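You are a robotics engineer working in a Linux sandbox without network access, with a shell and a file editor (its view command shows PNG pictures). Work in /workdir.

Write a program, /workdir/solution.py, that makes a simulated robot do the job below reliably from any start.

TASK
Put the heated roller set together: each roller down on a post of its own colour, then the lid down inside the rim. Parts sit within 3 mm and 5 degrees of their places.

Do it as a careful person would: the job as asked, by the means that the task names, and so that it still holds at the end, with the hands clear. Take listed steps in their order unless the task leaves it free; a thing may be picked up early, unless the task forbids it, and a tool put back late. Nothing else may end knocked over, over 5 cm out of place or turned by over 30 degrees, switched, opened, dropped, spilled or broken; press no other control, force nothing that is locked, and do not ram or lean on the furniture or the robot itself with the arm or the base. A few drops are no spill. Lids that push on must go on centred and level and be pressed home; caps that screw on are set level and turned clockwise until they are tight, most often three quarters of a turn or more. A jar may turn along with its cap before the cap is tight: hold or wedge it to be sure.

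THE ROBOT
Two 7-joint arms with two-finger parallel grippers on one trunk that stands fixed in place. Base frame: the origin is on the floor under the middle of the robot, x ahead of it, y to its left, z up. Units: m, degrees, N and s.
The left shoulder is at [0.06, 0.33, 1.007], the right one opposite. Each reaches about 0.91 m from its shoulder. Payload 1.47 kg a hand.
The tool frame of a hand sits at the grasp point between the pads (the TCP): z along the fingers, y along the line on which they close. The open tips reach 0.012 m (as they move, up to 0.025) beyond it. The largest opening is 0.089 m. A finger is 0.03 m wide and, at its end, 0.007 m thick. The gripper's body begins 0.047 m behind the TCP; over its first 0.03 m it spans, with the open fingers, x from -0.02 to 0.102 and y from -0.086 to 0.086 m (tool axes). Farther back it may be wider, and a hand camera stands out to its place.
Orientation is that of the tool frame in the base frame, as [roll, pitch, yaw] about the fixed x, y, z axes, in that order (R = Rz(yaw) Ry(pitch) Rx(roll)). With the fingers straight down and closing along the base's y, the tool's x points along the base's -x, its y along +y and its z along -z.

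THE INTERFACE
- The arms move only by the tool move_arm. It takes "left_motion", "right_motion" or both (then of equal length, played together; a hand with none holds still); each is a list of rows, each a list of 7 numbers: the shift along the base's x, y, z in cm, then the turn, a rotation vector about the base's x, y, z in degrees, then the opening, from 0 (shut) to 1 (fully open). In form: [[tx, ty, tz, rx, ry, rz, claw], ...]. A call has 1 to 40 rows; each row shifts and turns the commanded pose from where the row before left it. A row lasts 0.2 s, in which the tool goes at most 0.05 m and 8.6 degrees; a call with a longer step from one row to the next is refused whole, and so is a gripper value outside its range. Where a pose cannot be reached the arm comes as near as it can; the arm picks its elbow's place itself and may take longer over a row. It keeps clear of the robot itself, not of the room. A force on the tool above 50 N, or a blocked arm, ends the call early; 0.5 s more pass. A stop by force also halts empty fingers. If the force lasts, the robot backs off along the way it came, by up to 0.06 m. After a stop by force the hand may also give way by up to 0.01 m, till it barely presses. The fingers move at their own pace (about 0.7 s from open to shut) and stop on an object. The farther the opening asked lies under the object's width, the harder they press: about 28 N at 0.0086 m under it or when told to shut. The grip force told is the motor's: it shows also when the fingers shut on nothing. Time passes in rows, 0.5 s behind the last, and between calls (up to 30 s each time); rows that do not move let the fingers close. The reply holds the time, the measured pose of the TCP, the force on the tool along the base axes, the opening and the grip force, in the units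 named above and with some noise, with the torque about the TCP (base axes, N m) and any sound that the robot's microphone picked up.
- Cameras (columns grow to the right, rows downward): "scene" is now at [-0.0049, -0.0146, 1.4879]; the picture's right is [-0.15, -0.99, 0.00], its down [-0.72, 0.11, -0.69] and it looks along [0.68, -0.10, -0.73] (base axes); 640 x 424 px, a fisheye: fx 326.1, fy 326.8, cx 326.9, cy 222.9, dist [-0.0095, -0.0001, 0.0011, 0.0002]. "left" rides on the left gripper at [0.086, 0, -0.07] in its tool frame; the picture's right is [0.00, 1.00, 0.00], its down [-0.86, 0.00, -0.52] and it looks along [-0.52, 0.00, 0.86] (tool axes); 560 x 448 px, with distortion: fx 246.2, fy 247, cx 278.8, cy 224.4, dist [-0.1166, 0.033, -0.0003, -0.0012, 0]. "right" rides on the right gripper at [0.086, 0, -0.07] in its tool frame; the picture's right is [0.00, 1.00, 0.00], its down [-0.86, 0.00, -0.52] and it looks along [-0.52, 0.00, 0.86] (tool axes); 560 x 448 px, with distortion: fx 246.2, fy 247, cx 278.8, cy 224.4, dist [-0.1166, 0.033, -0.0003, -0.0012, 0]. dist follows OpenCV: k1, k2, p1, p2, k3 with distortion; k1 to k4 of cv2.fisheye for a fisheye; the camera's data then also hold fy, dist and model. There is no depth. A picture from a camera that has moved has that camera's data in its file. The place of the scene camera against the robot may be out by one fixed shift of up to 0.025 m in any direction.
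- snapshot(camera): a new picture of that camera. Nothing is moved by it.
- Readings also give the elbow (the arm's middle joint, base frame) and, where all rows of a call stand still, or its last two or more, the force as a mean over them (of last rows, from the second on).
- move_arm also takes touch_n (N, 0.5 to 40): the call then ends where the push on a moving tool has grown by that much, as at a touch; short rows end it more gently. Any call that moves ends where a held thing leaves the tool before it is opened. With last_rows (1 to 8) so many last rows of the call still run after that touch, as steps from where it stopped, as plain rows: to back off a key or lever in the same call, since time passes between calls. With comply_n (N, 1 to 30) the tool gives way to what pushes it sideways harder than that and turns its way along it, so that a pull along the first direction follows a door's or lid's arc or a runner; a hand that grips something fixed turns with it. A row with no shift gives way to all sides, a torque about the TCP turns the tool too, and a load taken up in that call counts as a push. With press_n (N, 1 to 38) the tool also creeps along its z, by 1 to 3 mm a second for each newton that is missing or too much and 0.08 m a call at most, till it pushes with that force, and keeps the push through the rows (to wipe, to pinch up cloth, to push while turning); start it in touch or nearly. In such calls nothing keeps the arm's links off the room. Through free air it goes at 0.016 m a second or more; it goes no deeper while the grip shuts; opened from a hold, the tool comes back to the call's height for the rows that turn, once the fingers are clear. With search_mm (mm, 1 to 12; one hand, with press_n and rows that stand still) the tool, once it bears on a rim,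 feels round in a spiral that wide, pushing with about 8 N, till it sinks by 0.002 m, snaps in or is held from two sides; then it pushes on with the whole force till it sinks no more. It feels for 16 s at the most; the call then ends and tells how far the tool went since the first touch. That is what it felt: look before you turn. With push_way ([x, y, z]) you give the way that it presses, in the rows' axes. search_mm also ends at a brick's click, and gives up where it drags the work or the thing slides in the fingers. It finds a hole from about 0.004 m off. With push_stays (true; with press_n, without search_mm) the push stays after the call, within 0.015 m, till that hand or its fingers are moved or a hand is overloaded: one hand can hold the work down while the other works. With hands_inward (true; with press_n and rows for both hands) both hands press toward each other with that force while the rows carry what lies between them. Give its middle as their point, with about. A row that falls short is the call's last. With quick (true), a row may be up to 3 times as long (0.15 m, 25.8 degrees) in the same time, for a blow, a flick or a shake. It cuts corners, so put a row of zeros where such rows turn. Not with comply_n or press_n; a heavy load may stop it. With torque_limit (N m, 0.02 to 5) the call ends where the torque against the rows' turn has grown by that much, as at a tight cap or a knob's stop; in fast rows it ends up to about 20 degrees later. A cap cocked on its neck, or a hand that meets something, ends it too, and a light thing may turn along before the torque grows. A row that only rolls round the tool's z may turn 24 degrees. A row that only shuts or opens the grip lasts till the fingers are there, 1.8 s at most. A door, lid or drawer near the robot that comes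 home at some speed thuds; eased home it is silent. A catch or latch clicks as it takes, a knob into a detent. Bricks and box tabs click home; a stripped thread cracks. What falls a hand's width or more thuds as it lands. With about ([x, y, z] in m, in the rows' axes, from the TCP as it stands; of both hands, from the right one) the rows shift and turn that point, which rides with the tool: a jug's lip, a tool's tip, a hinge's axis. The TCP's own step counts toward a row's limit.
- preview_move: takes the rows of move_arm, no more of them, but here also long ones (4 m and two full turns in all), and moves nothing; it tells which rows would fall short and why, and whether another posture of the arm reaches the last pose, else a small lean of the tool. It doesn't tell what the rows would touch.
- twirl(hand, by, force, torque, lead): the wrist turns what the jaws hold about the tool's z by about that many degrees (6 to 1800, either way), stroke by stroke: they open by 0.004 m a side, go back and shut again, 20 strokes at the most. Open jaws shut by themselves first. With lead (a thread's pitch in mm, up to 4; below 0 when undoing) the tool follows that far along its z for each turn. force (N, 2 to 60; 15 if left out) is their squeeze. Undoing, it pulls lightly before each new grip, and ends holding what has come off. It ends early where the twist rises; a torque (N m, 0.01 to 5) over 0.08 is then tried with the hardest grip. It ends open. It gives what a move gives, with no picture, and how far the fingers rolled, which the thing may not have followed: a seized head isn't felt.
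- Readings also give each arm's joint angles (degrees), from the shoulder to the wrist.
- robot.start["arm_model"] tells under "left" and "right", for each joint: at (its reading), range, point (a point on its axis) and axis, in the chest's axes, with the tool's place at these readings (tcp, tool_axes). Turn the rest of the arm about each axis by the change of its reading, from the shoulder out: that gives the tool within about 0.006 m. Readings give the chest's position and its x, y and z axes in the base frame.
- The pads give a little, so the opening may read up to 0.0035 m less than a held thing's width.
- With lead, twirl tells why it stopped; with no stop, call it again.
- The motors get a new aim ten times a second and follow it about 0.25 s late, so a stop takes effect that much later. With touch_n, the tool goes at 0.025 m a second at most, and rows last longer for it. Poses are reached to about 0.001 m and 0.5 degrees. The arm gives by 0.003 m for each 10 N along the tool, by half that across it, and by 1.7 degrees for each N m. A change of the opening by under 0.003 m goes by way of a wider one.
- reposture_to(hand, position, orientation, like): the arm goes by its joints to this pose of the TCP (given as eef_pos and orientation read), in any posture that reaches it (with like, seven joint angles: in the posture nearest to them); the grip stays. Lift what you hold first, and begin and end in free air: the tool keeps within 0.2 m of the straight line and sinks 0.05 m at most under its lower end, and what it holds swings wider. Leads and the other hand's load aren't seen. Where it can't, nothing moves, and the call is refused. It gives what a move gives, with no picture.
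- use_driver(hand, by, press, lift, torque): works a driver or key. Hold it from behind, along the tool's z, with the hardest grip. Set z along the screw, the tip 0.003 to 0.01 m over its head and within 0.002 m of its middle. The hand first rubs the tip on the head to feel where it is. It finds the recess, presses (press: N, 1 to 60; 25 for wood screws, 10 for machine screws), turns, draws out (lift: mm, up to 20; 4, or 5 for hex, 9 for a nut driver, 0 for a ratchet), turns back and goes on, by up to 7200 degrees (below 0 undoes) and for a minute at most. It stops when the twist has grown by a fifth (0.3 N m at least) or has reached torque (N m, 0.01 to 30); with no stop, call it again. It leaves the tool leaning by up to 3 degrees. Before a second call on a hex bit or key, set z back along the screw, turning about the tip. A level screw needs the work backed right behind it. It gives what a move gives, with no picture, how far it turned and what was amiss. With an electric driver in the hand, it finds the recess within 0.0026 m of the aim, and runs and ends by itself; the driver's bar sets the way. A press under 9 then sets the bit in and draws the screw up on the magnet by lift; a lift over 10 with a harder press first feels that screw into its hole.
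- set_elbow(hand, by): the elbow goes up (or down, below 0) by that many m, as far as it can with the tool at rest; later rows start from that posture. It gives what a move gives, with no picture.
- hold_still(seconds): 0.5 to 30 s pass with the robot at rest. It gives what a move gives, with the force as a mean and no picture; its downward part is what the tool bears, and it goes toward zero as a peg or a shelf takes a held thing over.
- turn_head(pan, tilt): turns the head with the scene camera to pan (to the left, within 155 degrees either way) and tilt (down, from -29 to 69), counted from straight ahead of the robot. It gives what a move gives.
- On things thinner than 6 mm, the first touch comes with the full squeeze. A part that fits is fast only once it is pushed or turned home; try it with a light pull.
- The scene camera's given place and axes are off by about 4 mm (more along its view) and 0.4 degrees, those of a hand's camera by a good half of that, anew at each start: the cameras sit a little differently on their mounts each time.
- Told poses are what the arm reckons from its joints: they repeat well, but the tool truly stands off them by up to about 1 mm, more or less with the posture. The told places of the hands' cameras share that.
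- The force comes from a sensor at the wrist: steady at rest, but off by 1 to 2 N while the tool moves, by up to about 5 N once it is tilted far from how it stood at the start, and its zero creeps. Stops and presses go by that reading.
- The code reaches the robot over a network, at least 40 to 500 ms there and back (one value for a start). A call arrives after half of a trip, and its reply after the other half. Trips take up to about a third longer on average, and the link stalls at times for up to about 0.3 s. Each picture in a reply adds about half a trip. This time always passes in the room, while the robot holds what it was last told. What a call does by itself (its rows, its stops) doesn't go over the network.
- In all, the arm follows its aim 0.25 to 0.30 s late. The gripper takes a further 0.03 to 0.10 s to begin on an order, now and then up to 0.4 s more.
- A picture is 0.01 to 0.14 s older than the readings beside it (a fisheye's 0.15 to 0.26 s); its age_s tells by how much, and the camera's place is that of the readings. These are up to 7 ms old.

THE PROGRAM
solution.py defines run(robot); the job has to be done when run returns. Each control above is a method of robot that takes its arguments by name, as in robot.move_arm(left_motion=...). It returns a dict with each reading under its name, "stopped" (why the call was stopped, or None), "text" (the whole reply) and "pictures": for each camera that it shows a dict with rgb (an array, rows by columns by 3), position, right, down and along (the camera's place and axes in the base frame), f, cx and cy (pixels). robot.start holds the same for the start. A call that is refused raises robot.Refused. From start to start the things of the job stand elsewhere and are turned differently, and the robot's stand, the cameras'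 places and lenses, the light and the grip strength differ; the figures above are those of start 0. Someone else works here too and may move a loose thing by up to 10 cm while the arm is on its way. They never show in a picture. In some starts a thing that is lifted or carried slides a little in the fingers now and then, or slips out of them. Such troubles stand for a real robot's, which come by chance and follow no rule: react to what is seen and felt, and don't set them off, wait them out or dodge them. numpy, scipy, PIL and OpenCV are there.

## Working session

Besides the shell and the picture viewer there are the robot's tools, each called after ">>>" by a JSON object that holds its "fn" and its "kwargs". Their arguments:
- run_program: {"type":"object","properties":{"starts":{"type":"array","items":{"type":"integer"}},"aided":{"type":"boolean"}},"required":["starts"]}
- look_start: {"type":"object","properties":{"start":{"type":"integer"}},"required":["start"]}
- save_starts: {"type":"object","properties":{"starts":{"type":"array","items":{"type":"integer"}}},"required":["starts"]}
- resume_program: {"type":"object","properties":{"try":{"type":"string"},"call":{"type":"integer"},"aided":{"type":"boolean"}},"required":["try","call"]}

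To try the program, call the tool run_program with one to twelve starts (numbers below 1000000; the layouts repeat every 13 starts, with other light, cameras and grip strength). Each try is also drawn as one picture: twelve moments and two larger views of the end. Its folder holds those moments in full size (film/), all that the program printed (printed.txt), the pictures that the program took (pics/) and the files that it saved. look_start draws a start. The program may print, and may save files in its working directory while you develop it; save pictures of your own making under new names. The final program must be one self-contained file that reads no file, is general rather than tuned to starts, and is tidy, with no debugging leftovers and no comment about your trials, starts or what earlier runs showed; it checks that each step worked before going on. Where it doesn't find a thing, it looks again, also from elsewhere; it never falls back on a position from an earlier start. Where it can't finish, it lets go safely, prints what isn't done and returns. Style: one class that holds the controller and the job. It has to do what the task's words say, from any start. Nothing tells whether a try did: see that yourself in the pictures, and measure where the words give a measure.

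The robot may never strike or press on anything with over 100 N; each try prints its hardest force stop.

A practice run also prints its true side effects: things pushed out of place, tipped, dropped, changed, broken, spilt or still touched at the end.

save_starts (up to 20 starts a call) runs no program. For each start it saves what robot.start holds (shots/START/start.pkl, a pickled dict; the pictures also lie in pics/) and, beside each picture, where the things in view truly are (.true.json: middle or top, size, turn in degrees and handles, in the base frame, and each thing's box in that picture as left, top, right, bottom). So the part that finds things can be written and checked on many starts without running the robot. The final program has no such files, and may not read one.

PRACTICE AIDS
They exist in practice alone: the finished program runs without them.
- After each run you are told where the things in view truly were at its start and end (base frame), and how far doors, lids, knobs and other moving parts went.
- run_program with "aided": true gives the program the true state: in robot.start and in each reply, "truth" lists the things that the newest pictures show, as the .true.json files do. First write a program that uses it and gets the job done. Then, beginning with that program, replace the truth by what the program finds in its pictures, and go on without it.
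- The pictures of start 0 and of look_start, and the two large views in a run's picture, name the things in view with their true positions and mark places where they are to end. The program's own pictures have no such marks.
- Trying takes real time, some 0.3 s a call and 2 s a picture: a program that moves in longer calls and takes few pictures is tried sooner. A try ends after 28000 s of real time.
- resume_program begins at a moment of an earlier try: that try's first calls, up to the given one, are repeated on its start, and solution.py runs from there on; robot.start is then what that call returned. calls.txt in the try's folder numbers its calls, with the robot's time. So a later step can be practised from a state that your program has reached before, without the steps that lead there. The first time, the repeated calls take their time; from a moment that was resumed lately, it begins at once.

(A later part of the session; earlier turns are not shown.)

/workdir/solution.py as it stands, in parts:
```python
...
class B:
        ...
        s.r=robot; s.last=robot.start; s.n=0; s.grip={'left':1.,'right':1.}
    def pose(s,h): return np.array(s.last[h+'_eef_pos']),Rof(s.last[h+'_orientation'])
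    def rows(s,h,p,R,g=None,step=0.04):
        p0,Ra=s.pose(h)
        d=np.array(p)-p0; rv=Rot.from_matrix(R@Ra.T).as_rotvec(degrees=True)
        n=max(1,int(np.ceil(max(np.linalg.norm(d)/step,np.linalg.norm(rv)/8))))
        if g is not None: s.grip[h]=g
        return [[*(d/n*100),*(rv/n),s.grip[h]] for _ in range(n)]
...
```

View /workdir/m.png

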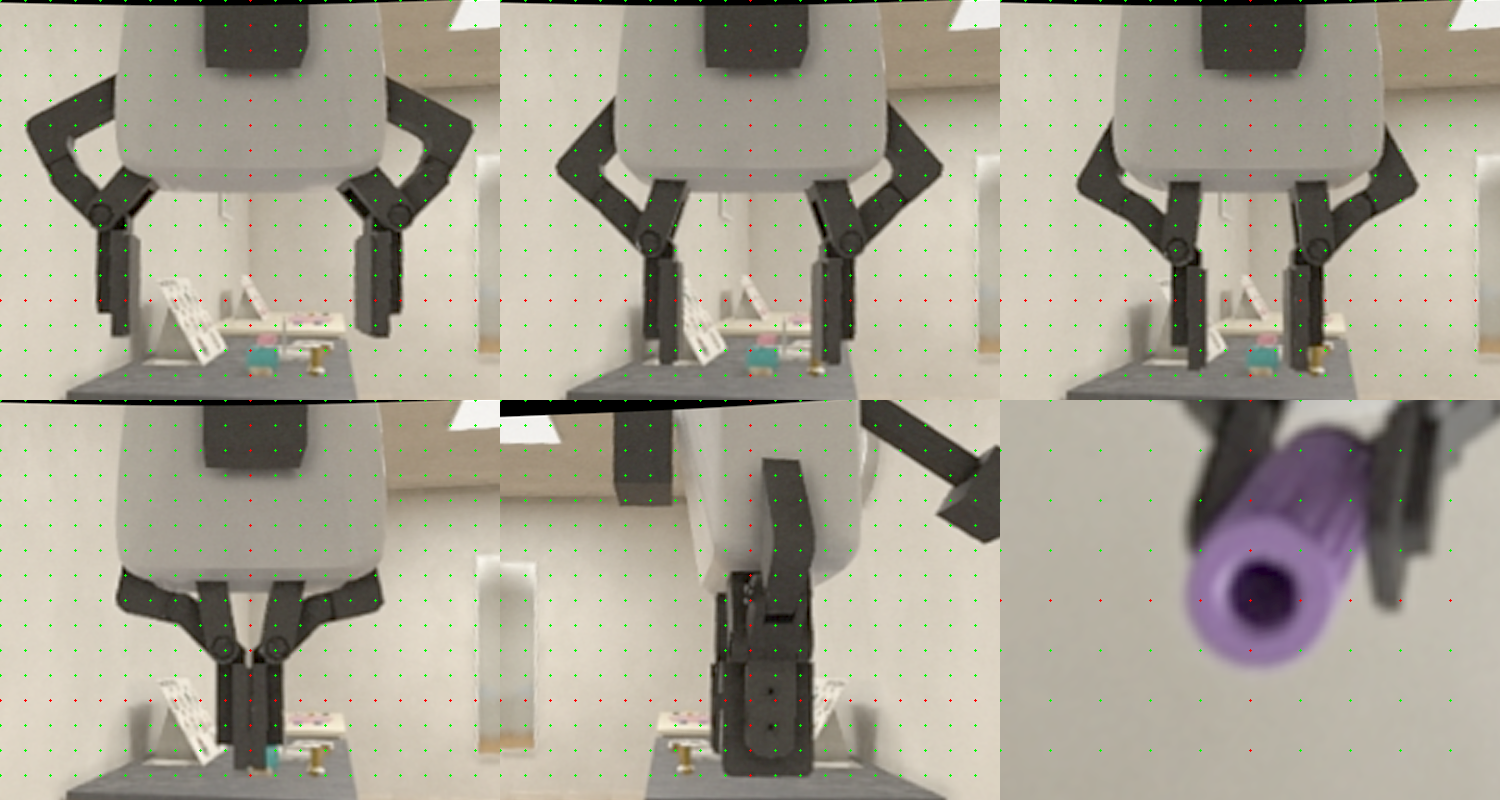

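```bash
cd /workdir; cat > aided.py <<'E'
import pickle
import numpy as np
from scipy.spatial.transform import Rotation as Rot

DIAMETER = {'large': 0.038, 'medium': 0.031, 'small': 0.025}
ROLLER_H = 0.063
DECK, RIM_TOP, POST_TOP = 0.040, 0.048, 0.090
POSTS = [(k, u, v) for k, u in (('large', -0.084), ('medium', -0.028), ('medium', 0.028), ('small', 0.084)) for v in (-0.028, 0.028)]
SHOULDER = {'left': np.array([0.06, 0.33, 1.007]), 'right': np.array([0.06, -0.33, 1.007])}
OPEN = 0.0889
UP = np.array([0, 0, 1.0])

def rz(a):
    c, s = np.cos(np.radians(a)), np.sin(np.radians(a))
    return np.array([[c, -s, 0], [s, c, 0], [0, 0, 1]])
def wrap(a, period=360.0): return (a + period / 2) % period - period / 2
def hand_axes(psi, th):
    c, s = np.cos(np.radians(th)), np.sin(np.radians(th))
    return rz(psi) @ np.array([[c, 0, s], [0, -1, 0], [s, 0, -c]])
def hand_points(w):
    h, e = w / 2, 0.025 - 0.013 * (max(w - 0.01, 0) / 0.079) ** 2
    def grid(xs, ys, zs): return np.array(np.meshgrid(xs, ys, zs)).reshape(3, -1).T
    L = np.linspace
    f = [grid(L(-.015, .015, 5), [h, h + .007], L(e - .04, e, 6)), grid(L(-.009, .009, 3), [h + .013], L(e - .045, e - .009, 5)),
         grid(L(-.016, .016, 3), [h, h + .017], [e - .052, e - .04])]
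    f += [grid([-.007, .007], [h + .017 + .032 * t], [e - .043 - .027 * t]) for t in L(0, 1, 4)]
    f = np.vstack(f)
    body = [grid(L(-.022, .022, 3), L(-.054, .054, 9), [-.047]), grid([-.033, .033], L(-.054, .054, 9), [-.06]),
            grid([-.04, .04], L(-.05, .05, 7), L(-.08, -.26, 10)), grid([.066, .085, .104], [-.018, 0, .018], [-.1, -.075, -.055])]
    return np.vstack([f, f * [1, -1, 1], *body])
def clearance(P, obstacles):
    best = np.full(P.shape[:-1], 1.0)
    for c, yaw, half, radius, top in obstacles:
        q = np.abs((P[..., :2] - c[:2]) @ rz(yaw)[:2, :2]) - half
        side = np.linalg.norm(np.maximum(q, 0), axis=-1) + np.minimum(q.max(-1), 0) - radius
        over = P[..., 2] - top
        best = np.minimum(best, np.hypot(np.maximum(side, 0), np.maximum(over, 0)) + np.minimum(np.maximum(side, over), 0))
    return best.min(-1)
def slack(h, p, R):
    d = SHOULDER[h] - (p - 0.2467 * R[:, 2]); a = d @ R[:, 2]
    return 0.645 - np.hypot(a, np.sqrt(max(d @ d - a * a, 0)) - 0.076)
def azimuth(h, p):
    d = p[:2] - SHOULDER[h][:2]
    return np.degrees(np.arctan2(d[1], d[0]))

class Job:
    def __init__(s, robot):
        s.robot = robot; s.now = robot.start; s.n = 0; s.table = 0.74
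        s.aim = {}; s.grip = {'left': OPEN, 'right': OPEN}
        s.psi = {'left': -180., 'right': 180.}
        for h in s.psi: s.aim[h] = s.pose(h)
        s.truth = robot.start['truth']; s.shots = []
    def pose(s, h): return np.array(s.now[h + '_eef_pos']), Rot.from_euler('xyz', s.now[h + '_orientation'], degrees=True).as_matrix()
    def angles(s, h):
        R = s.aim[h][1]
        psi = np.degrees(np.arctan2(R[0, 1], -R[1, 1])); psi = s.psi[h] + wrap(psi - s.psi[h])
        return psi, np.degrees(np.arctan2(R[2, 0], -R[2, 2]))
    def move(s, h, way, width=None, step=0.04, rest=1, **kw):
        if width is not None: s.grip[h] = min(width, OPEN)
        p, R = s.aim[h]; psi, th = s.angles(h); rows = []; g = s.grip[h] / OPEN
        for q, a, t in way:
            q = np.array(q, float)
            n = int(np.ceil(max(np.linalg.norm(q - p) / step, np.hypot(a - psi, t - th) / 7.5, 1e-9)))
            p0 = p
            for i in range(1, n + 1):
                pi = p0 + (q - p0) * i / n; Ri = hand_axes(psi + (a - psi) * i / n, th + (t - th) * i / n)
                rows.append([*((pi - p) * 100), *Rot.from_matrix(Ri @ R.T).as_rotvec(degrees=True), g]); p, R = pi, Ri
            psi, th = a, t
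        rows += [[0] * 6 + [g]] * rest
        for i in range(0, len(rows), 40):
            s.now = s.robot.move_arm(**{h + '_motion': [[float(x) for x in r] for r in rows[i:i + 40]]}, **kw)
            if s.now['stopped']: break
        pm, Rm = s.pose(h); s.psi[h] = psi
        er = Rot.from_matrix(Rm @ R.T).as_rotvec(degrees=True)
        bad = s.now['stopped'] or np.linalg.norm(pm - p) > 0.004 or np.linalg.norm(er) > 2
        s.aim[h] = (pm, Rm) if bad else (p, R)
        print(f"{s.now['time']:.1f} {h[0]} {np.round(p,3)} {psi:.0f} {th:.0f} e{np.round((pm-p)*1e3,1)} {np.round(er,1)} w{s.now[h+'_width']} g{s.now[h+'_grasp_force']} F{s.now[h+'_force']} J{np.round(s.now[h+'_joint angles']).astype(int)} el{s.now[h+'_elbow'][2]:.2f}", s.now['stopped'] or '', [v for k, v in s.now.items() if 'sound' in k or 'hear' in k] or '', 'BAD' if bad else '')
        if s.now['stopped'] and 'touch' not in s.now['stopped']: print(s.now['text'])
        return not bad
    def look(s, h, tag):
        r = s.robot.snapshot(camera=h); s.n += 1
        old = s.truth; s.truth = r.get('truth', s.truth)
        pickle.dump(dict(r, now=s.now, tag=tag, hand=h), open(f's{s.n:03d}_{tag}.pkl', 'wb'))
        for t in s.truth:
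            if 'box' not in t and not old: continue
            near = [o for o in s.things if o['name'] == t['name']]
            if not near: s.things.append(dict(t)); continue
            o = min(near, key=lambda o: np.linalg.norm(np.subtract(o['centre'], t['centre'])))
            d = np.linalg.norm(np.subtract(o['centre'], t['centre']))
            if d > 0.002 and t['centre'][2] < 0.81: print('   CHANGED', t['name'], o['centre'], t['centre'], t['tilt'], t['yaw'])
        s.things = [dict(t) for t in s.truth] + [o for o in s.things if 'roller' != o['name'][-6:] and not any(t['name'] == o['name'] for t in s.truth)]
        s.seen = s.things
    def thing(s, name): return [t for t in s.things if t['name'] == name][0]
    def heater(s):
        t = s.thing('roller heater'); return np.array([*t['centre'][:2], s.table]) + rz(t['yaw']) @ [0, 0.0015, 0], t['yaw']
    def post(s, i):
        c, yaw = s.heater(); return c + rz(yaw) @ [POSTS[i][1], POSTS[i][2], DECK]
    def obstacles(s, skip=None):
        c, yaw = s.heater(); z = np.zeros(2); l = s.thing('heater lid')
        o = [(c, yaw, np.array([.125, .072]), 0, s.table + RIM_TOP), (np.array(l['centre']), l['yaw'], np.array([.115, .059]), 0, s.table + .098)]
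        for i, (k, _, _) in enumerate(POSTS):
            if skip != ('post', i): o.append((s.post(i), 0, z, *((DIAMETER[k] / 2, s.table + DECK + ROLLER_H) if i in s.filled else (0.01, s.table + POST_TOP))))
        for i, (k, p) in enumerate(s.rollers):
            if skip != ('roller', i) and i not in s.done: o.append((p, 0, z, DIAMETER[k] / 2, s.table + ROLLER_H))
        return o
    def headings(s, h, p, th, w, obs, rise):
        az = azimuth(h, p); psis = az + np.arange(-75, 76, 7.5); Rs = [hand_axes(a, th) for a in psis]
        sl = np.array([min(slack(h, p, R), slack(h, p + rise * UP, R)) for R in Rs])
        if sl.max() < 0.004: return 1e9, 0
        pts = hand_points(w); cl = clearance(np.array([p + pts @ R.T for R in Rs]), obs)
        cost = 1e9 * ((sl < 0.004) | (cl < 0.002)) + np.maximum(0.012 - cl, 0) * 300 + np.maximum(0.03 - sl, 0) * 50 + ((psis - az) / 60) ** 2
        return cost.min(), psis[cost.argmin()]
    def plan(s, i):
        k, p = s.rollers[i]; best = (1e8, None); g = (ROLLER_H - 0.005) * UP; d = DIAMETER[k]
        for h in ('right', 'left'):
            for th in (15, 20, 25, 30, 35, 40, 45, 50, 55):
                c0, a0 = s.headings(h, p + g, th, d + 0.024, s.obstacles(('roller', i)), 0.12)
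                if c0 > 1e8: continue
                c0 += ((th - 25) / 15) ** 2
                for j, (kk, _, _) in enumerate(POSTS):
                    if kk != k or j in s.filled: continue
                    c1, a1 = s.headings(h, s.post(j) + g, th, d + 0.006, s.obstacles(('post', j)), 0.08)
                    if c0 + c1 < best[0]: best = (c0 + c1, (h, th, a0, j, s.post(j), a1))
                if h == 'left' or th > 35:
                    spots = np.array([[x, y, s.table] for x in np.arange(0.54, 0.76, 0.03) for y in np.arange(-0.15, 0.16, 0.03)])
                    obs = s.obstacles(('roller', i)); cl = clearance(spots[:, None], obs)
                    sc = np.maximum(0.07 - cl, 0) * 100 + np.abs(np.linalg.norm(spots[:, :2] - SHOULDER['right'][:2], axis=1) - 0.68) * 10 + np.linalg.norm(spots - p, axis=1)
                    for m in np.argsort(sc)[:3]:
                        c1, a1 = s.headings(h, spots[m] + g, th, d + 0.02, obs, 0.12)
                        if c0 + c1 + sc[m] + 6 < best[0]: best = (c0 + c1 + sc[m] + 6, (h, th, a0, None, spots[m], a1))
        return best
    def park(s, h):
        if s.out != h: return
        p = s.aim[h][0]; a, t = s.angles(h); sg = 1 if h == 'left' else -1
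        s.move(h, [([p[0], p[1], max(p[2], 0.92)], a, t), ([0.48, sg * 0.42, 1.0], 0, 10)]); s.out = None
    def use(s, h):
        s.park('left' if h == 'right' else 'right'); s.out = h
    def refresh(s, i):
        k, p = s.rollers[i]
        c = [t for t in s.things if t['name'] == k + ' roller' and t['centre'][2] < 0.78 and all(np.linalg.norm(np.array(t['centre'][:2]) - q[:2]) > 0.005 for j, (_, q) in enumerate(s.rollers) if j != i and j not in s.done)]
        if not c: print('LOST', k); return None
        t = min(c, key=lambda t: np.linalg.norm(t['centre'][:2] - p[:2]))
        if t['tilt'] > 10: print('LYING', t); return None
        s.rollers[i] = (k, np.array([*t['centre'][:2], s.table])); return np.linalg.norm(s.rollers[i][1] - p)
    def carry(s, i):
        cost, pl = s.plan(i); k, p = s.rollers[i]; d = DIAMETER[k]; print('PLAN', k, p, cost, pl)
        if pl is None: s.done.add(i); return
        h, th, a0, j, q, a1 = pl; s.use(h); g = (ROLLER_H - 0.005) * UP; T = s.table + 0.175
        at = lambda p, z: np.array([p[0], p[1], z])
        s.move(h, [(at(p, T), a0, th), (p + g + 0.06 * UP, a0, th)], d + 0.024); s.look(h, 'hover')
        m = s.refresh(i)
        if m is None: s.done.add(i); s.move(h, [(at(p, T), a0, th)]); return
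        if m > 0.003: s.move(h, [(at(p, T), a0, th)]); return
        s.move(h, [(p + g, a0, th)], step=0.02)
        s.move(h, [], 0.0, rest=4)
        ok = s.move(h, [(at(p, T), a0, th)], step=0.03); s.look(h, 'held')
        print('   inhand', [(np.round(np.array(t['centre']) - s.pose(h)[0], 3), t['tilt']) for t in s.things if t['name'] == k + ' roller' and t['centre'][2] > 0.82])
        ok = ok and s.move(h, [(at(q, T), a1, th)]); s.look(h, 'over')
        ih = [(np.round(np.array(t['centre']) - s.pose(h)[0], 3), t['tilt']) for t in s.things if t['name'] == k + ' roller' and t['centre'][2] > 0.82]
        print('   inhand', ih)
        if s.now[h + '_width'] < d - 0.006 or not ok:
            print('DROPPED'); s.robot.hold_still(seconds=2); s.move(h, [(at(s.aim[h][0], T + .05), a1, th)], OPEN); s.look(h, 'dropped'); print(s.things)
            if s.refresh(i) is None: s.done.add(i)
            return
        if j is not None:
            q = s.post(j)
            if ih: q = q - at(ih[0][0], 0)
            s.move(h, [(q + g + 0.056 * UP, a1, th)], step=0.02)
        else: s.move(h, [(q + g + 0.012 * UP, a1, th)], step=0.02)
        s.move(h, [(q + g - 0.004 * UP, a1, th)], step=0.005, rest=0, touch_n=6)
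        s.move(h, [], d + (0.006 if j is not None else 0.02), rest=4)
        s.move(h, [(at(s.aim[h][0], T), a1, th)], step=0.03); s.look(h, 'after')
        if j is not None: s.filled.add(j); s.done.add(i)
        else: s.rollers[i] = (k, q)
    def lid(s):
        h = 'right'; s.use(h); l = s.thing('heater lid'); c, yaw = s.heater(); best = (1e8, None)
        p = np.array([*l['centre'][:2], s.table])
        for th in (0, 10, 15, 20, 25, 30, 35):
            g = (0.078 + 0.003 + 0.025 * np.cos(np.radians(th)) + 0.015 * np.sin(np.radians(th))) * UP
            r = []
            for q, y in ((p, l['yaw']), (c, yaw)):
                az = azimuth(h, q); o = []
                for a in (az + wrap(y - az), az + wrap(y + 180 - az)):
                    sl = slack(h, q + g + 0.115 * UP, hand_axes(a, th))
                    o.append((1e9 * (sl < 0.003 or abs(a - az) > 125) + np.maximum(0.03 - sl, 0) * 100 + ((a - az) / 120) ** 2, a, sl))
                r.append(min(o))
            cost = r[0][0] + r[1][0] + ((th - 15) / 15) ** 2
            if cost < best[0]: best = (cost, (th, r[0][1], r[1][1], g), r)
        print('LID', best); th, a0, a1, g = best[1]
        p0 = s.aim[h][0]; s.move(h, [(p0 + 0.04 * UP, *s.angles(h)), (c + g + 0.115 * UP, a1, th)], 0.05); s.look(h, 'full')
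        s.move(h, [(p + g + 0.115 * UP, a0, th)], 0.05); s.look(h, 'lid')
        l = s.thing('heater lid')
        if np.linalg.norm(np.array(l['centre'][:2]) - p[:2]) > 0.003: return s.lid()
        s.move(h, [(p + g + 0.05 * UP, a0, th)]); s.look(h, 'lid2')
        s.move(h, [(p + g, a0, th)], step=0.02); s.move(h, [], 0.0, rest=4); s.look(h, 'lidgrip')
        s.move(h, [(p + g + 0.115 * UP, a0, th)], step=0.025, rest=3); s.look(h, 'lidheld')
        s.move(h, [(c + g + 0.115 * UP, a1, th)], step=0.03); s.look(h, 'lidover')
        l = s.thing('heater lid'); print('   lid', l, s.pose(h)[0]); c, yaw = s.heater()
        s.move(h, [(c + g + 0.054 * UP, a1, th)], step=0.01, touch_n=6); s.look(h, 'lidlow')
        s.move(h, [(c + g + 0.036 * UP, a1, th)], step=0.003, rest=0, touch_n=6)
        s.move(h, [], 0.04, rest=4); s.move(h, [(c + g + 0.115 * UP, a1, th)], step=0.03); s.look(h, 'lidon')
        print(s.thing('heater lid'), s.thing('roller heater'))
    def run(s):
        s.things = [dict(t) for t in s.truth]; s.filled = set(); s.done = set(); s.out = None
        for h, sg in (('left', 1), ('right', -1)): s.move(h, [([0.48, sg * 0.42, 1.04], 0, 10)])
        for h, views in (('left', [(0.60, 0.22, 1.04, 0, 25), (0.62, 0.08, 1.0, -75, 25), (0.56, 0.02, 0.98, 35, 15), (0.68, -0.02, 0.96, -25, 45)]),
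                         ('right', [(0.60, -0.45, 1.04, 0, 25), (0.60, -0.12, 1.02, 80, 25), (0.58, -0.1, 0.98, -30, 15), (0.70, -0.12, 0.96, 20, 45)])):
            s.use(h)
            for x, y, z, a, t in views:
                s.move(h, [([x, y, z], a, t)]); s.look(h, 'survey'); s.all = getattr(s, 'all', {}); s.all.update({(t['name'], *t['centre']): t for t in s.truth})
        s.things = list(s.all.values())
        s.rollers = [(t['name'].split()[0], np.array([*t['centre'][:2], s.table])) for t in s.things if t['name'].endswith(' roller')]
        print(len(s.rollers), 'rollers')
        for k in DIAMETER:
            for _ in range(12):
                todo = [i for i, r in enumerate(s.rollers) if r[0] == k and i not in s.done]
                if not todo: break
                s.carry(min(todo, key=lambda i: s.plan(i)[0]))
        s.lid(); s.park('right')

def run(robot):
    Job(robot).run()
E
cp aided.py solution.py
```

```text
(no output)
```

>>> {"fn": "run_program", "kwargs": {"starts": [0], "aided": true}}

```text
start 0: the program ran to its end; ended at 301 s after 170 calls; force stops 0; side effects: none; picture: runs/006_start0/film.png
truly, at the start (base frame, m): roller heater middle [0.715, -0.224, 0.785], turned -78.0 degrees; large roller middle [0.729, -0.021, 0.771], turned -5.0 degrees; large roller middle [0.737, 0.184, 0.771], turned -75.0 degrees; medium roller middle [0.536, 0.121, 0.771], turned 137.0 degrees; medium roller middle [0.559, -0.066, 0.771], turned 157.0 degrees; medium roller middle [0.655, 0.168, 0.771], turned 79.0 degrees; medium roller middle [0.61, 0.037, 0.771], turned 63.0 degrees; small roller middle [0.885, 0.068, 0.771], turned -153.0 degrees; small roller middle [0.615, -0.411, 0.771], turned -160.0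 degrees; heater lid middle [0.674, -0.545, 0.789], turned 21.0 degrees
truly, at the end (base frame, m): roller heater middle [0.715, -0.224, 0.785], turned -78.0 degrees; large roller middle [0.672, -0.147, 0.813], turned 7.0 degrees; large roller middle [0.727, -0.136, 0.813], turned -76.0 degrees; medium roller middle [0.696, -0.257, 0.813], turned 125.0 degrees; medium roller middle [0.75, -0.245, 0.813], turned 137.0 degrees; medium roller middle [0.738, -0.19, 0.813], turned -17.0 degrees; medium roller middle [0.683, -0.202, 0.813], turned 20.0 degrees; small roller middle [0.706, -0.312, 0.813], turned 176.0 degrees; small roller middle [0.761, -0.3, 0.813], turned -142.0 degrees; heater lid middle [0.716, -0.224, 0.831], turned -78.0 degrees
F[-1.1, -0.1, -2.0] J[-24  28   3  84  10  58 -48] el1.24   
288.5 r [ 0.716 -0.224  0.964] -78 15 e[-0.8  0.3  0.1] [0.2 0.2 0. ] w0.0181 g28.4 F[0.6, -0.3, -2.0] J[ 22  44 -13  57  -6  81  91] el1.18   
   lid {'name': 'heater lid', 'centre': [0.716, -0.224, 0.905], 'size': [0.23, 0.118, 0.098], 'yaw': -78.0, 'tilt': 0, 'foot_top_z': [0.855, 0.954]} [ 0.7157 -0.2234  0.9641]
292.1 r [ 0.716 -0.224  0.903] -78 15 e[-1.2 -1.  -0.2] [0.1 0.3 0. ] w0.0181 g28.4 F[0.0, -0.6, -2.2] J[ 22  44 -13  66  -6  71  92] el1.18   
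294.5 r [ 0.716 -0.224  0.885] -78 15 e[-0.3 -0.3  6.2] [ 0.  -0.  -0.1] w0.0181 g27.8 F[-0.3, -0.4, 0.2] J[ 22  45 -13  67  -6  69  93] el1.18 stopped in row 7 (right hand): the force on the tool changed by as much as was asked; the commanded pose now lies on the row's line, as far along as the tool got  BAD
time: 294.5
left_eef_pos: [0.4799, 0.42, 0.9998]
left_orientation: [-180.0, -9.9, -0.1]
left_force: [-0.2, 0.6, 0.2]
left_wrist_torque: [-0.09, -0.01, -0.04]
left_width: 0.0452
left_grasp_force: 0.0
left_joint angles: [13.2, -17.6, -24.0, 130.6, -6.4, 55.9, -7.3]
left_elbow: [0.023, 0.3611, 1.3009]
right_eef_pos: [0.7162, -0.224, 0.8912]
right_orientation: [-180.0, -15.0, -78.1]
right_force: [-0.3, -0.4, 0.2]
right_wrist_torque: [-0.02, -0.11, -0.12]
right_width: 0.0181
right_grasp_force: 27.8
right_joint angles: [22.3, 44.6, -13.3, 67.1, -6.1, 69.4, 93.0]
right_elbow: [0.2889, -0.249, 1.1801]
right joints allow a turn about the tool's z of: [90.0, -280.0]
chest position: [-0.0, -0.0001, 1.0071]
chest axes: [[1.0, 0.0, 0.0], [0.0, 1.0, 0.0], [0.0, 0.0, 1.0]]
head pan, tilt: [-8.6, 46.5]
stopped in row 7 (right hand): the force on the tool changed by as much as was asked; the commanded pose now lies on the row's line, as far along as the tool got
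296.1 r [ 0.716 -0.224  0.891] -78 15 e[0. 0. 0.] [0. 0. 0.] w0.0395 g0.1 F[-0.2, -0.3, -0.2] J[ 22  45 -13  67  -6  69  93] el1.18   
297.6 r [ 0.716 -0.224  0.964] -78 15 e[-0.6 -0.9  0.1] [ 0.2  0.1 -0.1] w0.0395 g0.0 F[0.2, -0.3, -0.5] J[ 22  44 -14  57  -6  80  91] el1.18   
{'name': 'heater lid', 'centre': [0.716, -0.224, 0.831], 'size': [0.23, 0.118, 0.098], 'yaw': -78.0, 'tilt': 0, 'foot_top_z': [0.782, 0.88]} {'name': 'roller heater', 'centre': [0.715, -0.224, 0.785], 'size': [0.25, 0.143, 0.09], 'yaw': -78.0, 'tilt': 0, 'foot_top_z': [0.74, 0.83]}
301.1 r [ 0.48 -0.42  1.  ] 0 10 e[-0.9  0.4 -0.5] [-0.1  0.2 -0. ] w0.0395 g0.0 F[-0.6, 0.1, -0.3] J[ 10 -17 -21 131  -5  56  -8] el1.30
```

```bash
cd /workdir; sed -i "s/DECK, RIM_TOP, POST_TOP = 0.040/DECK, RIM_TOP, POST_TOP = 0.042/; s/if s.now\['stopped'\] and 'touch' not in s.now\['stopped'\]: print(s.now\['text'\])/if s.now['stopped'] and 'as much as' not in s.now['stopped']: print(s.now['text'])/; s/s.now\['stopped'\] or '', /(s.now['stopped'] or '')[:70], /; s/s.lid(); s.park('right')/s.lid(); s.park('right'); print('.'*3000)/" aided.py; sed -i "s/print('.'\*3000)/print(' '*3000)/" aided.py; cp aided.py solution.py; grep -v "^[a-z]*_\|^chest\|^head\|^time\|^right j\|^left j\|^stopped" runs/006_start0/printed.txt | sed -n 14,52p | cut -c1-190
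```

```text
45.4 r [ 0.729 -0.021  0.858] 25 25 e[-0.3 -1.   0.1] [-0.  0.  0.] w0.0619 g0.1 F[-1.3, 0.5, 0.0] J[ 35  44 -13  82  16  31  -9] el1.18   
47.4 r [ 0.729 -0.021  0.798] 25 25 e[ 0.3 -0.7  0.3] [ 0.1  0.  -0. ] w0.0619 g0.1 F[-1.5, 0.5, -0.1] J[ 33  50 -11  82  17  24 -10] el1.16   
49.2 r [ 0.729 -0.021  0.798] 25 25 e[ 0.3 -0.6  0.5] [ 0.   0.  -0.1] w0.038 g28.0 F[-1.6, 0.3, -0.2] J[ 34  50 -11  82  17  24 -10] el1.16   
50.9 r [ 0.729 -0.021  0.915] 25 25 e[-0.3 -0.9  0.1] [ 0.1  0.  -0. ] w0.038 g27.8 F[-1.5, 0.3, -0.3] J[ 35  40 -14  79  13  37  -8] el1.20   
   inhand [(array([ 0.   , -0.   , -0.027]), 0)]
53.0 r [ 0.672 -0.147  0.915] 32 25 e[-0.1 -1.3 -0.2] [0.  0.1 0. ] w0.038 g28.4 F[-1.5, 0.8, -0.6] J[ 23  21  -8 107  20  29 -31] el1.26   
   inhand [(array([ 0.001, -0.   , -0.027]), 0)]
54.5 r [ 0.671 -0.147  0.894] 32 25 e[-0.2 -1.1 -0.1] [0.  0.1 0. ] w0.038 g28.3 F[-2.0, 0.7, -0.4] J[ 24  23  -9 108  22  26 -33] el1.26   
58.0 r [ 0.671 -0.147  0.834] 32 25 e[1.4 0.3 6.5] [ 0.2 -0.2  0. ] w0.038 g27.9 F[-0.6, 3.0, 0.6] J[ 21  28  -5 110  26  19 -38] el1.24 stopped in row 13 (right hand): the force on the tool
59.9 r [ 0.672 -0.147  0.84 ] 32 25 e[-1.1 -1.5 -0.2] [0. 0. 0.] w0.0441 g0.1 F[-1.9, 0.4, -0.1] J[ 21  28  -5 110  27  19 -38] el1.24   
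61.3 r [ 0.672 -0.147  0.915] 32 25 e[-1.1 -1.9  0.3] [-0.1  0.2  0.1] w0.0441 g0.1 F[-1.5, 0.5, 0.4] J[ 24  21  -9 107  20  29 -32] el1.26   
PLAN large [0.737 0.184 0.74 ] 2.1825548366054934 ('left', 35, np.float64(-12.16987251740494), 1, array([ 0.72639077, -0.13570221,  0.78      ]), np.float64(-12.447486790384744))
67.1 r [ 0.48 -0.42  1.  ] 0 10 e[-1.4 -0.7 -0.1] [-0.   0.1  0.2] w0.0441 g0.1 F[-0.3, 0.2, 0.3] J[ 12 -18 -23 131  -6  56  -8] el1.30   
70.2 l [0.737 0.184 0.858] -12 35 e[-0.6  1.5  1.2] [-0.1 -0.1 -0.1] w0.0619 g0.0 F[-0.1, 0.3, 0.1] J[  6  33   6 106 -13   6  10] el1.22   
72.1 l [0.737 0.184 0.798] -12 35 e[0.6 1.4 1. ] [-0.1 -0.1 -0.1] w0.0619 g0.1 F[-0.1, 0.5, 0.3] J[  8  41   2 104 -14   0  11] el1.20   
74.0 l [0.737 0.184 0.798] -12 35 e[-0.1  1.6  1.4] [-0.1 -0.1 -0.1] w0.038 g28.2 F[0.1, 0.4, 0.0] J[  8  41   2 105 -14   0  11] el1.20   
75.7 l [0.737 0.184 0.915] -12 35 e[-0.4  2.1  0.2] [-0.1 -0.1 -0.1] w0.038 g28.2 F[0.1, 0.5, -0.4] J[  4  28   8 104 -11  14   8] el1.24   
   inhand [(array([ 0.   , -0.   , -0.027]), 0)]
78.5 l [ 0.726 -0.136  0.915] -12 35 e[-0.4  0.8  0.6] [-0.1 -0.2  0.2] w0.038 g27.5 F[-0.2, 0.7, -0.6] J[ 40  55  -4  56 -18  38  37] el1.13   
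   CHANGED small roller [0.885, 0.068, 0.771] [0.615, -0.411, 0.771] 0 -160.0
   inhand [(array([ 0.001,  0.001, -0.028]), 0)]
80.0 l [ 0.725 -0.137  0.894] -12 35 e[0.6 1.5 0.7] [-0.1  0.  -0.3] w0.038 g27.9 F[-0.1, 0.5, -0.6] J[ 40  56  -4  57 -18  36  38] el1.12   
83.5 l [ 0.725 -0.137  0.834] -12 35 e[0.8 0.7 7.5] [-0.1 -0.1 -0.3] w0.038 g27.5 F[0.2, 0.5, 0.6] J[ 40  61  -6  58 -19  31  40] el1.10 stopped in row 13 (left hand): the force on the tool 
85.4 l [ 0.726 -0.136  0.842] -13 35 e[-1.1  0.3  0. ] [0. 0. 0.] w0.0441 g0.1 F[-0.1, 0.4, 0.1] J[ 40  61  -6  58 -19  31  40] el1.11   
86.9 l [ 0.726 -0.136  0.915] -12 35 e[-0.5  0.4  0.3] [-0.  -0.   0.2] w0.0441 g0.1 F[0.0, 0.7, 0.1] J[ 40  56  -4  55 -18  39  37] el1.13   
PLAN medium [0.536 0.121 0.74 ] 0.0 ('right', 25, np.float64(43.455180826802724), 4, array([ 0.69490062, -0.25689779,  0.78      ]), np.float64(6.568090760172968))
101.5 l [0.48 0.42 1.  ] 0 10 e[-1.3  1.4 -0.3] [0.2 0.  0.3] w0.0441 g0.1 F[-0.1, 0.2, 0.1] J[  8 -17 -20 131  -5  56  -8] el1.30   
105.5 r [0.536 0.121 0.858] 43 25 e[-1.4 -1.3 -0.7] [-0.1  0.   0.2] w0.0553 g0.1 F[-1.7, 0.6, 0.3] J[ 40  29   4 107  -5  20   3] el1.24   
107.4 r [0.536 0.121 0.798] 43 25 e[-1.1 -1.8 -0.5] [-0.1  0.   0.2] w0.0553 g0.1 F[-1.7, 0.2, -0.2] J[ 40  35   3 107  -6  12   4] el1.21   
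109.3 r [0.536 0.121 0.798] 43 25 e[-1.2 -1.9 -0.3] [-0.1  0.   0.2] w0.0308 g28.0 F[-1.7, 0.4, 0.3] J[ 40  35   3 107  -6  12   4] el1.21   
111.0 r [0.536 0.121 0.915] 43 25 e[-1.6 -1.7 -0.9] [-0.1  0.   0.2] w0.0304 g28.1 F[-1.4, 0.4, -0.2] J[ 39  23   5 105  -4  27   3] el1.26   
   inhand [(array([ 0.002,  0.002, -0.039]), 0)]
114.3 r [ 0.695 -0.257  0.915] 7 25 e[-1.8 -2.7 -0.7] [-0.   0.1 -0.1] w0.0304 g28.0 F[-1.4, 0.0, -0.2] J[ 13  20  -7 109   5  26  -4] el1.26   
   inhand [(array([-0.002,  0.001, -0.039]), 11)]
115.8 r [ 0.697 -0.258  0.894] 7 25 e[ 0.1 -1.5  7.6] [ 0.3 -0.7 -0. ] w0.0304 g28.0 F[-1.3, 1.0, 8.6] J[ 12  22  -6 110   6  23  -5] el1.26   BAD
117.0 r [ 0.697 -0.258  0.834] 7 25 e[ 2.  -1.9 67.3] [ 0.4 -1.  -0.1] w0.0304 g28.0 F[-1.4, 0.2, 0.5] J[ 12  22  -6 110   6  22  -4] el1.26 stopped in row 3 (right hand): the force on the t
118.7 r [ 0.699 -0.26   0.901] 6 26 e[-0.1  0.1 -0.2] [ 0.  -0.1 -0. ] w0.0376 g0.1 F[-1.6, 0.3, 0.5] J[ 12  22  -6 110   6  22  -4] el1.26   
119.8 r [ 0.699 -0.26   0.915] 7 25 e[-0.1 -0.3 -0.2] [-0.   0.  -0.1] w0.0376 g0.3 F[-1.1, 0.3, 0.4] J[ 13  21  -7 108   5  26  -4] el1.26   
PLAN medium [ 0.559 -0.066  0.74 ] 0.0 ('right', 25, np.float64(27.881442010396363), 5, array([ 0.74967688, -0.24525474,  0.78      ]), np.float64(7.005204217890879))
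```

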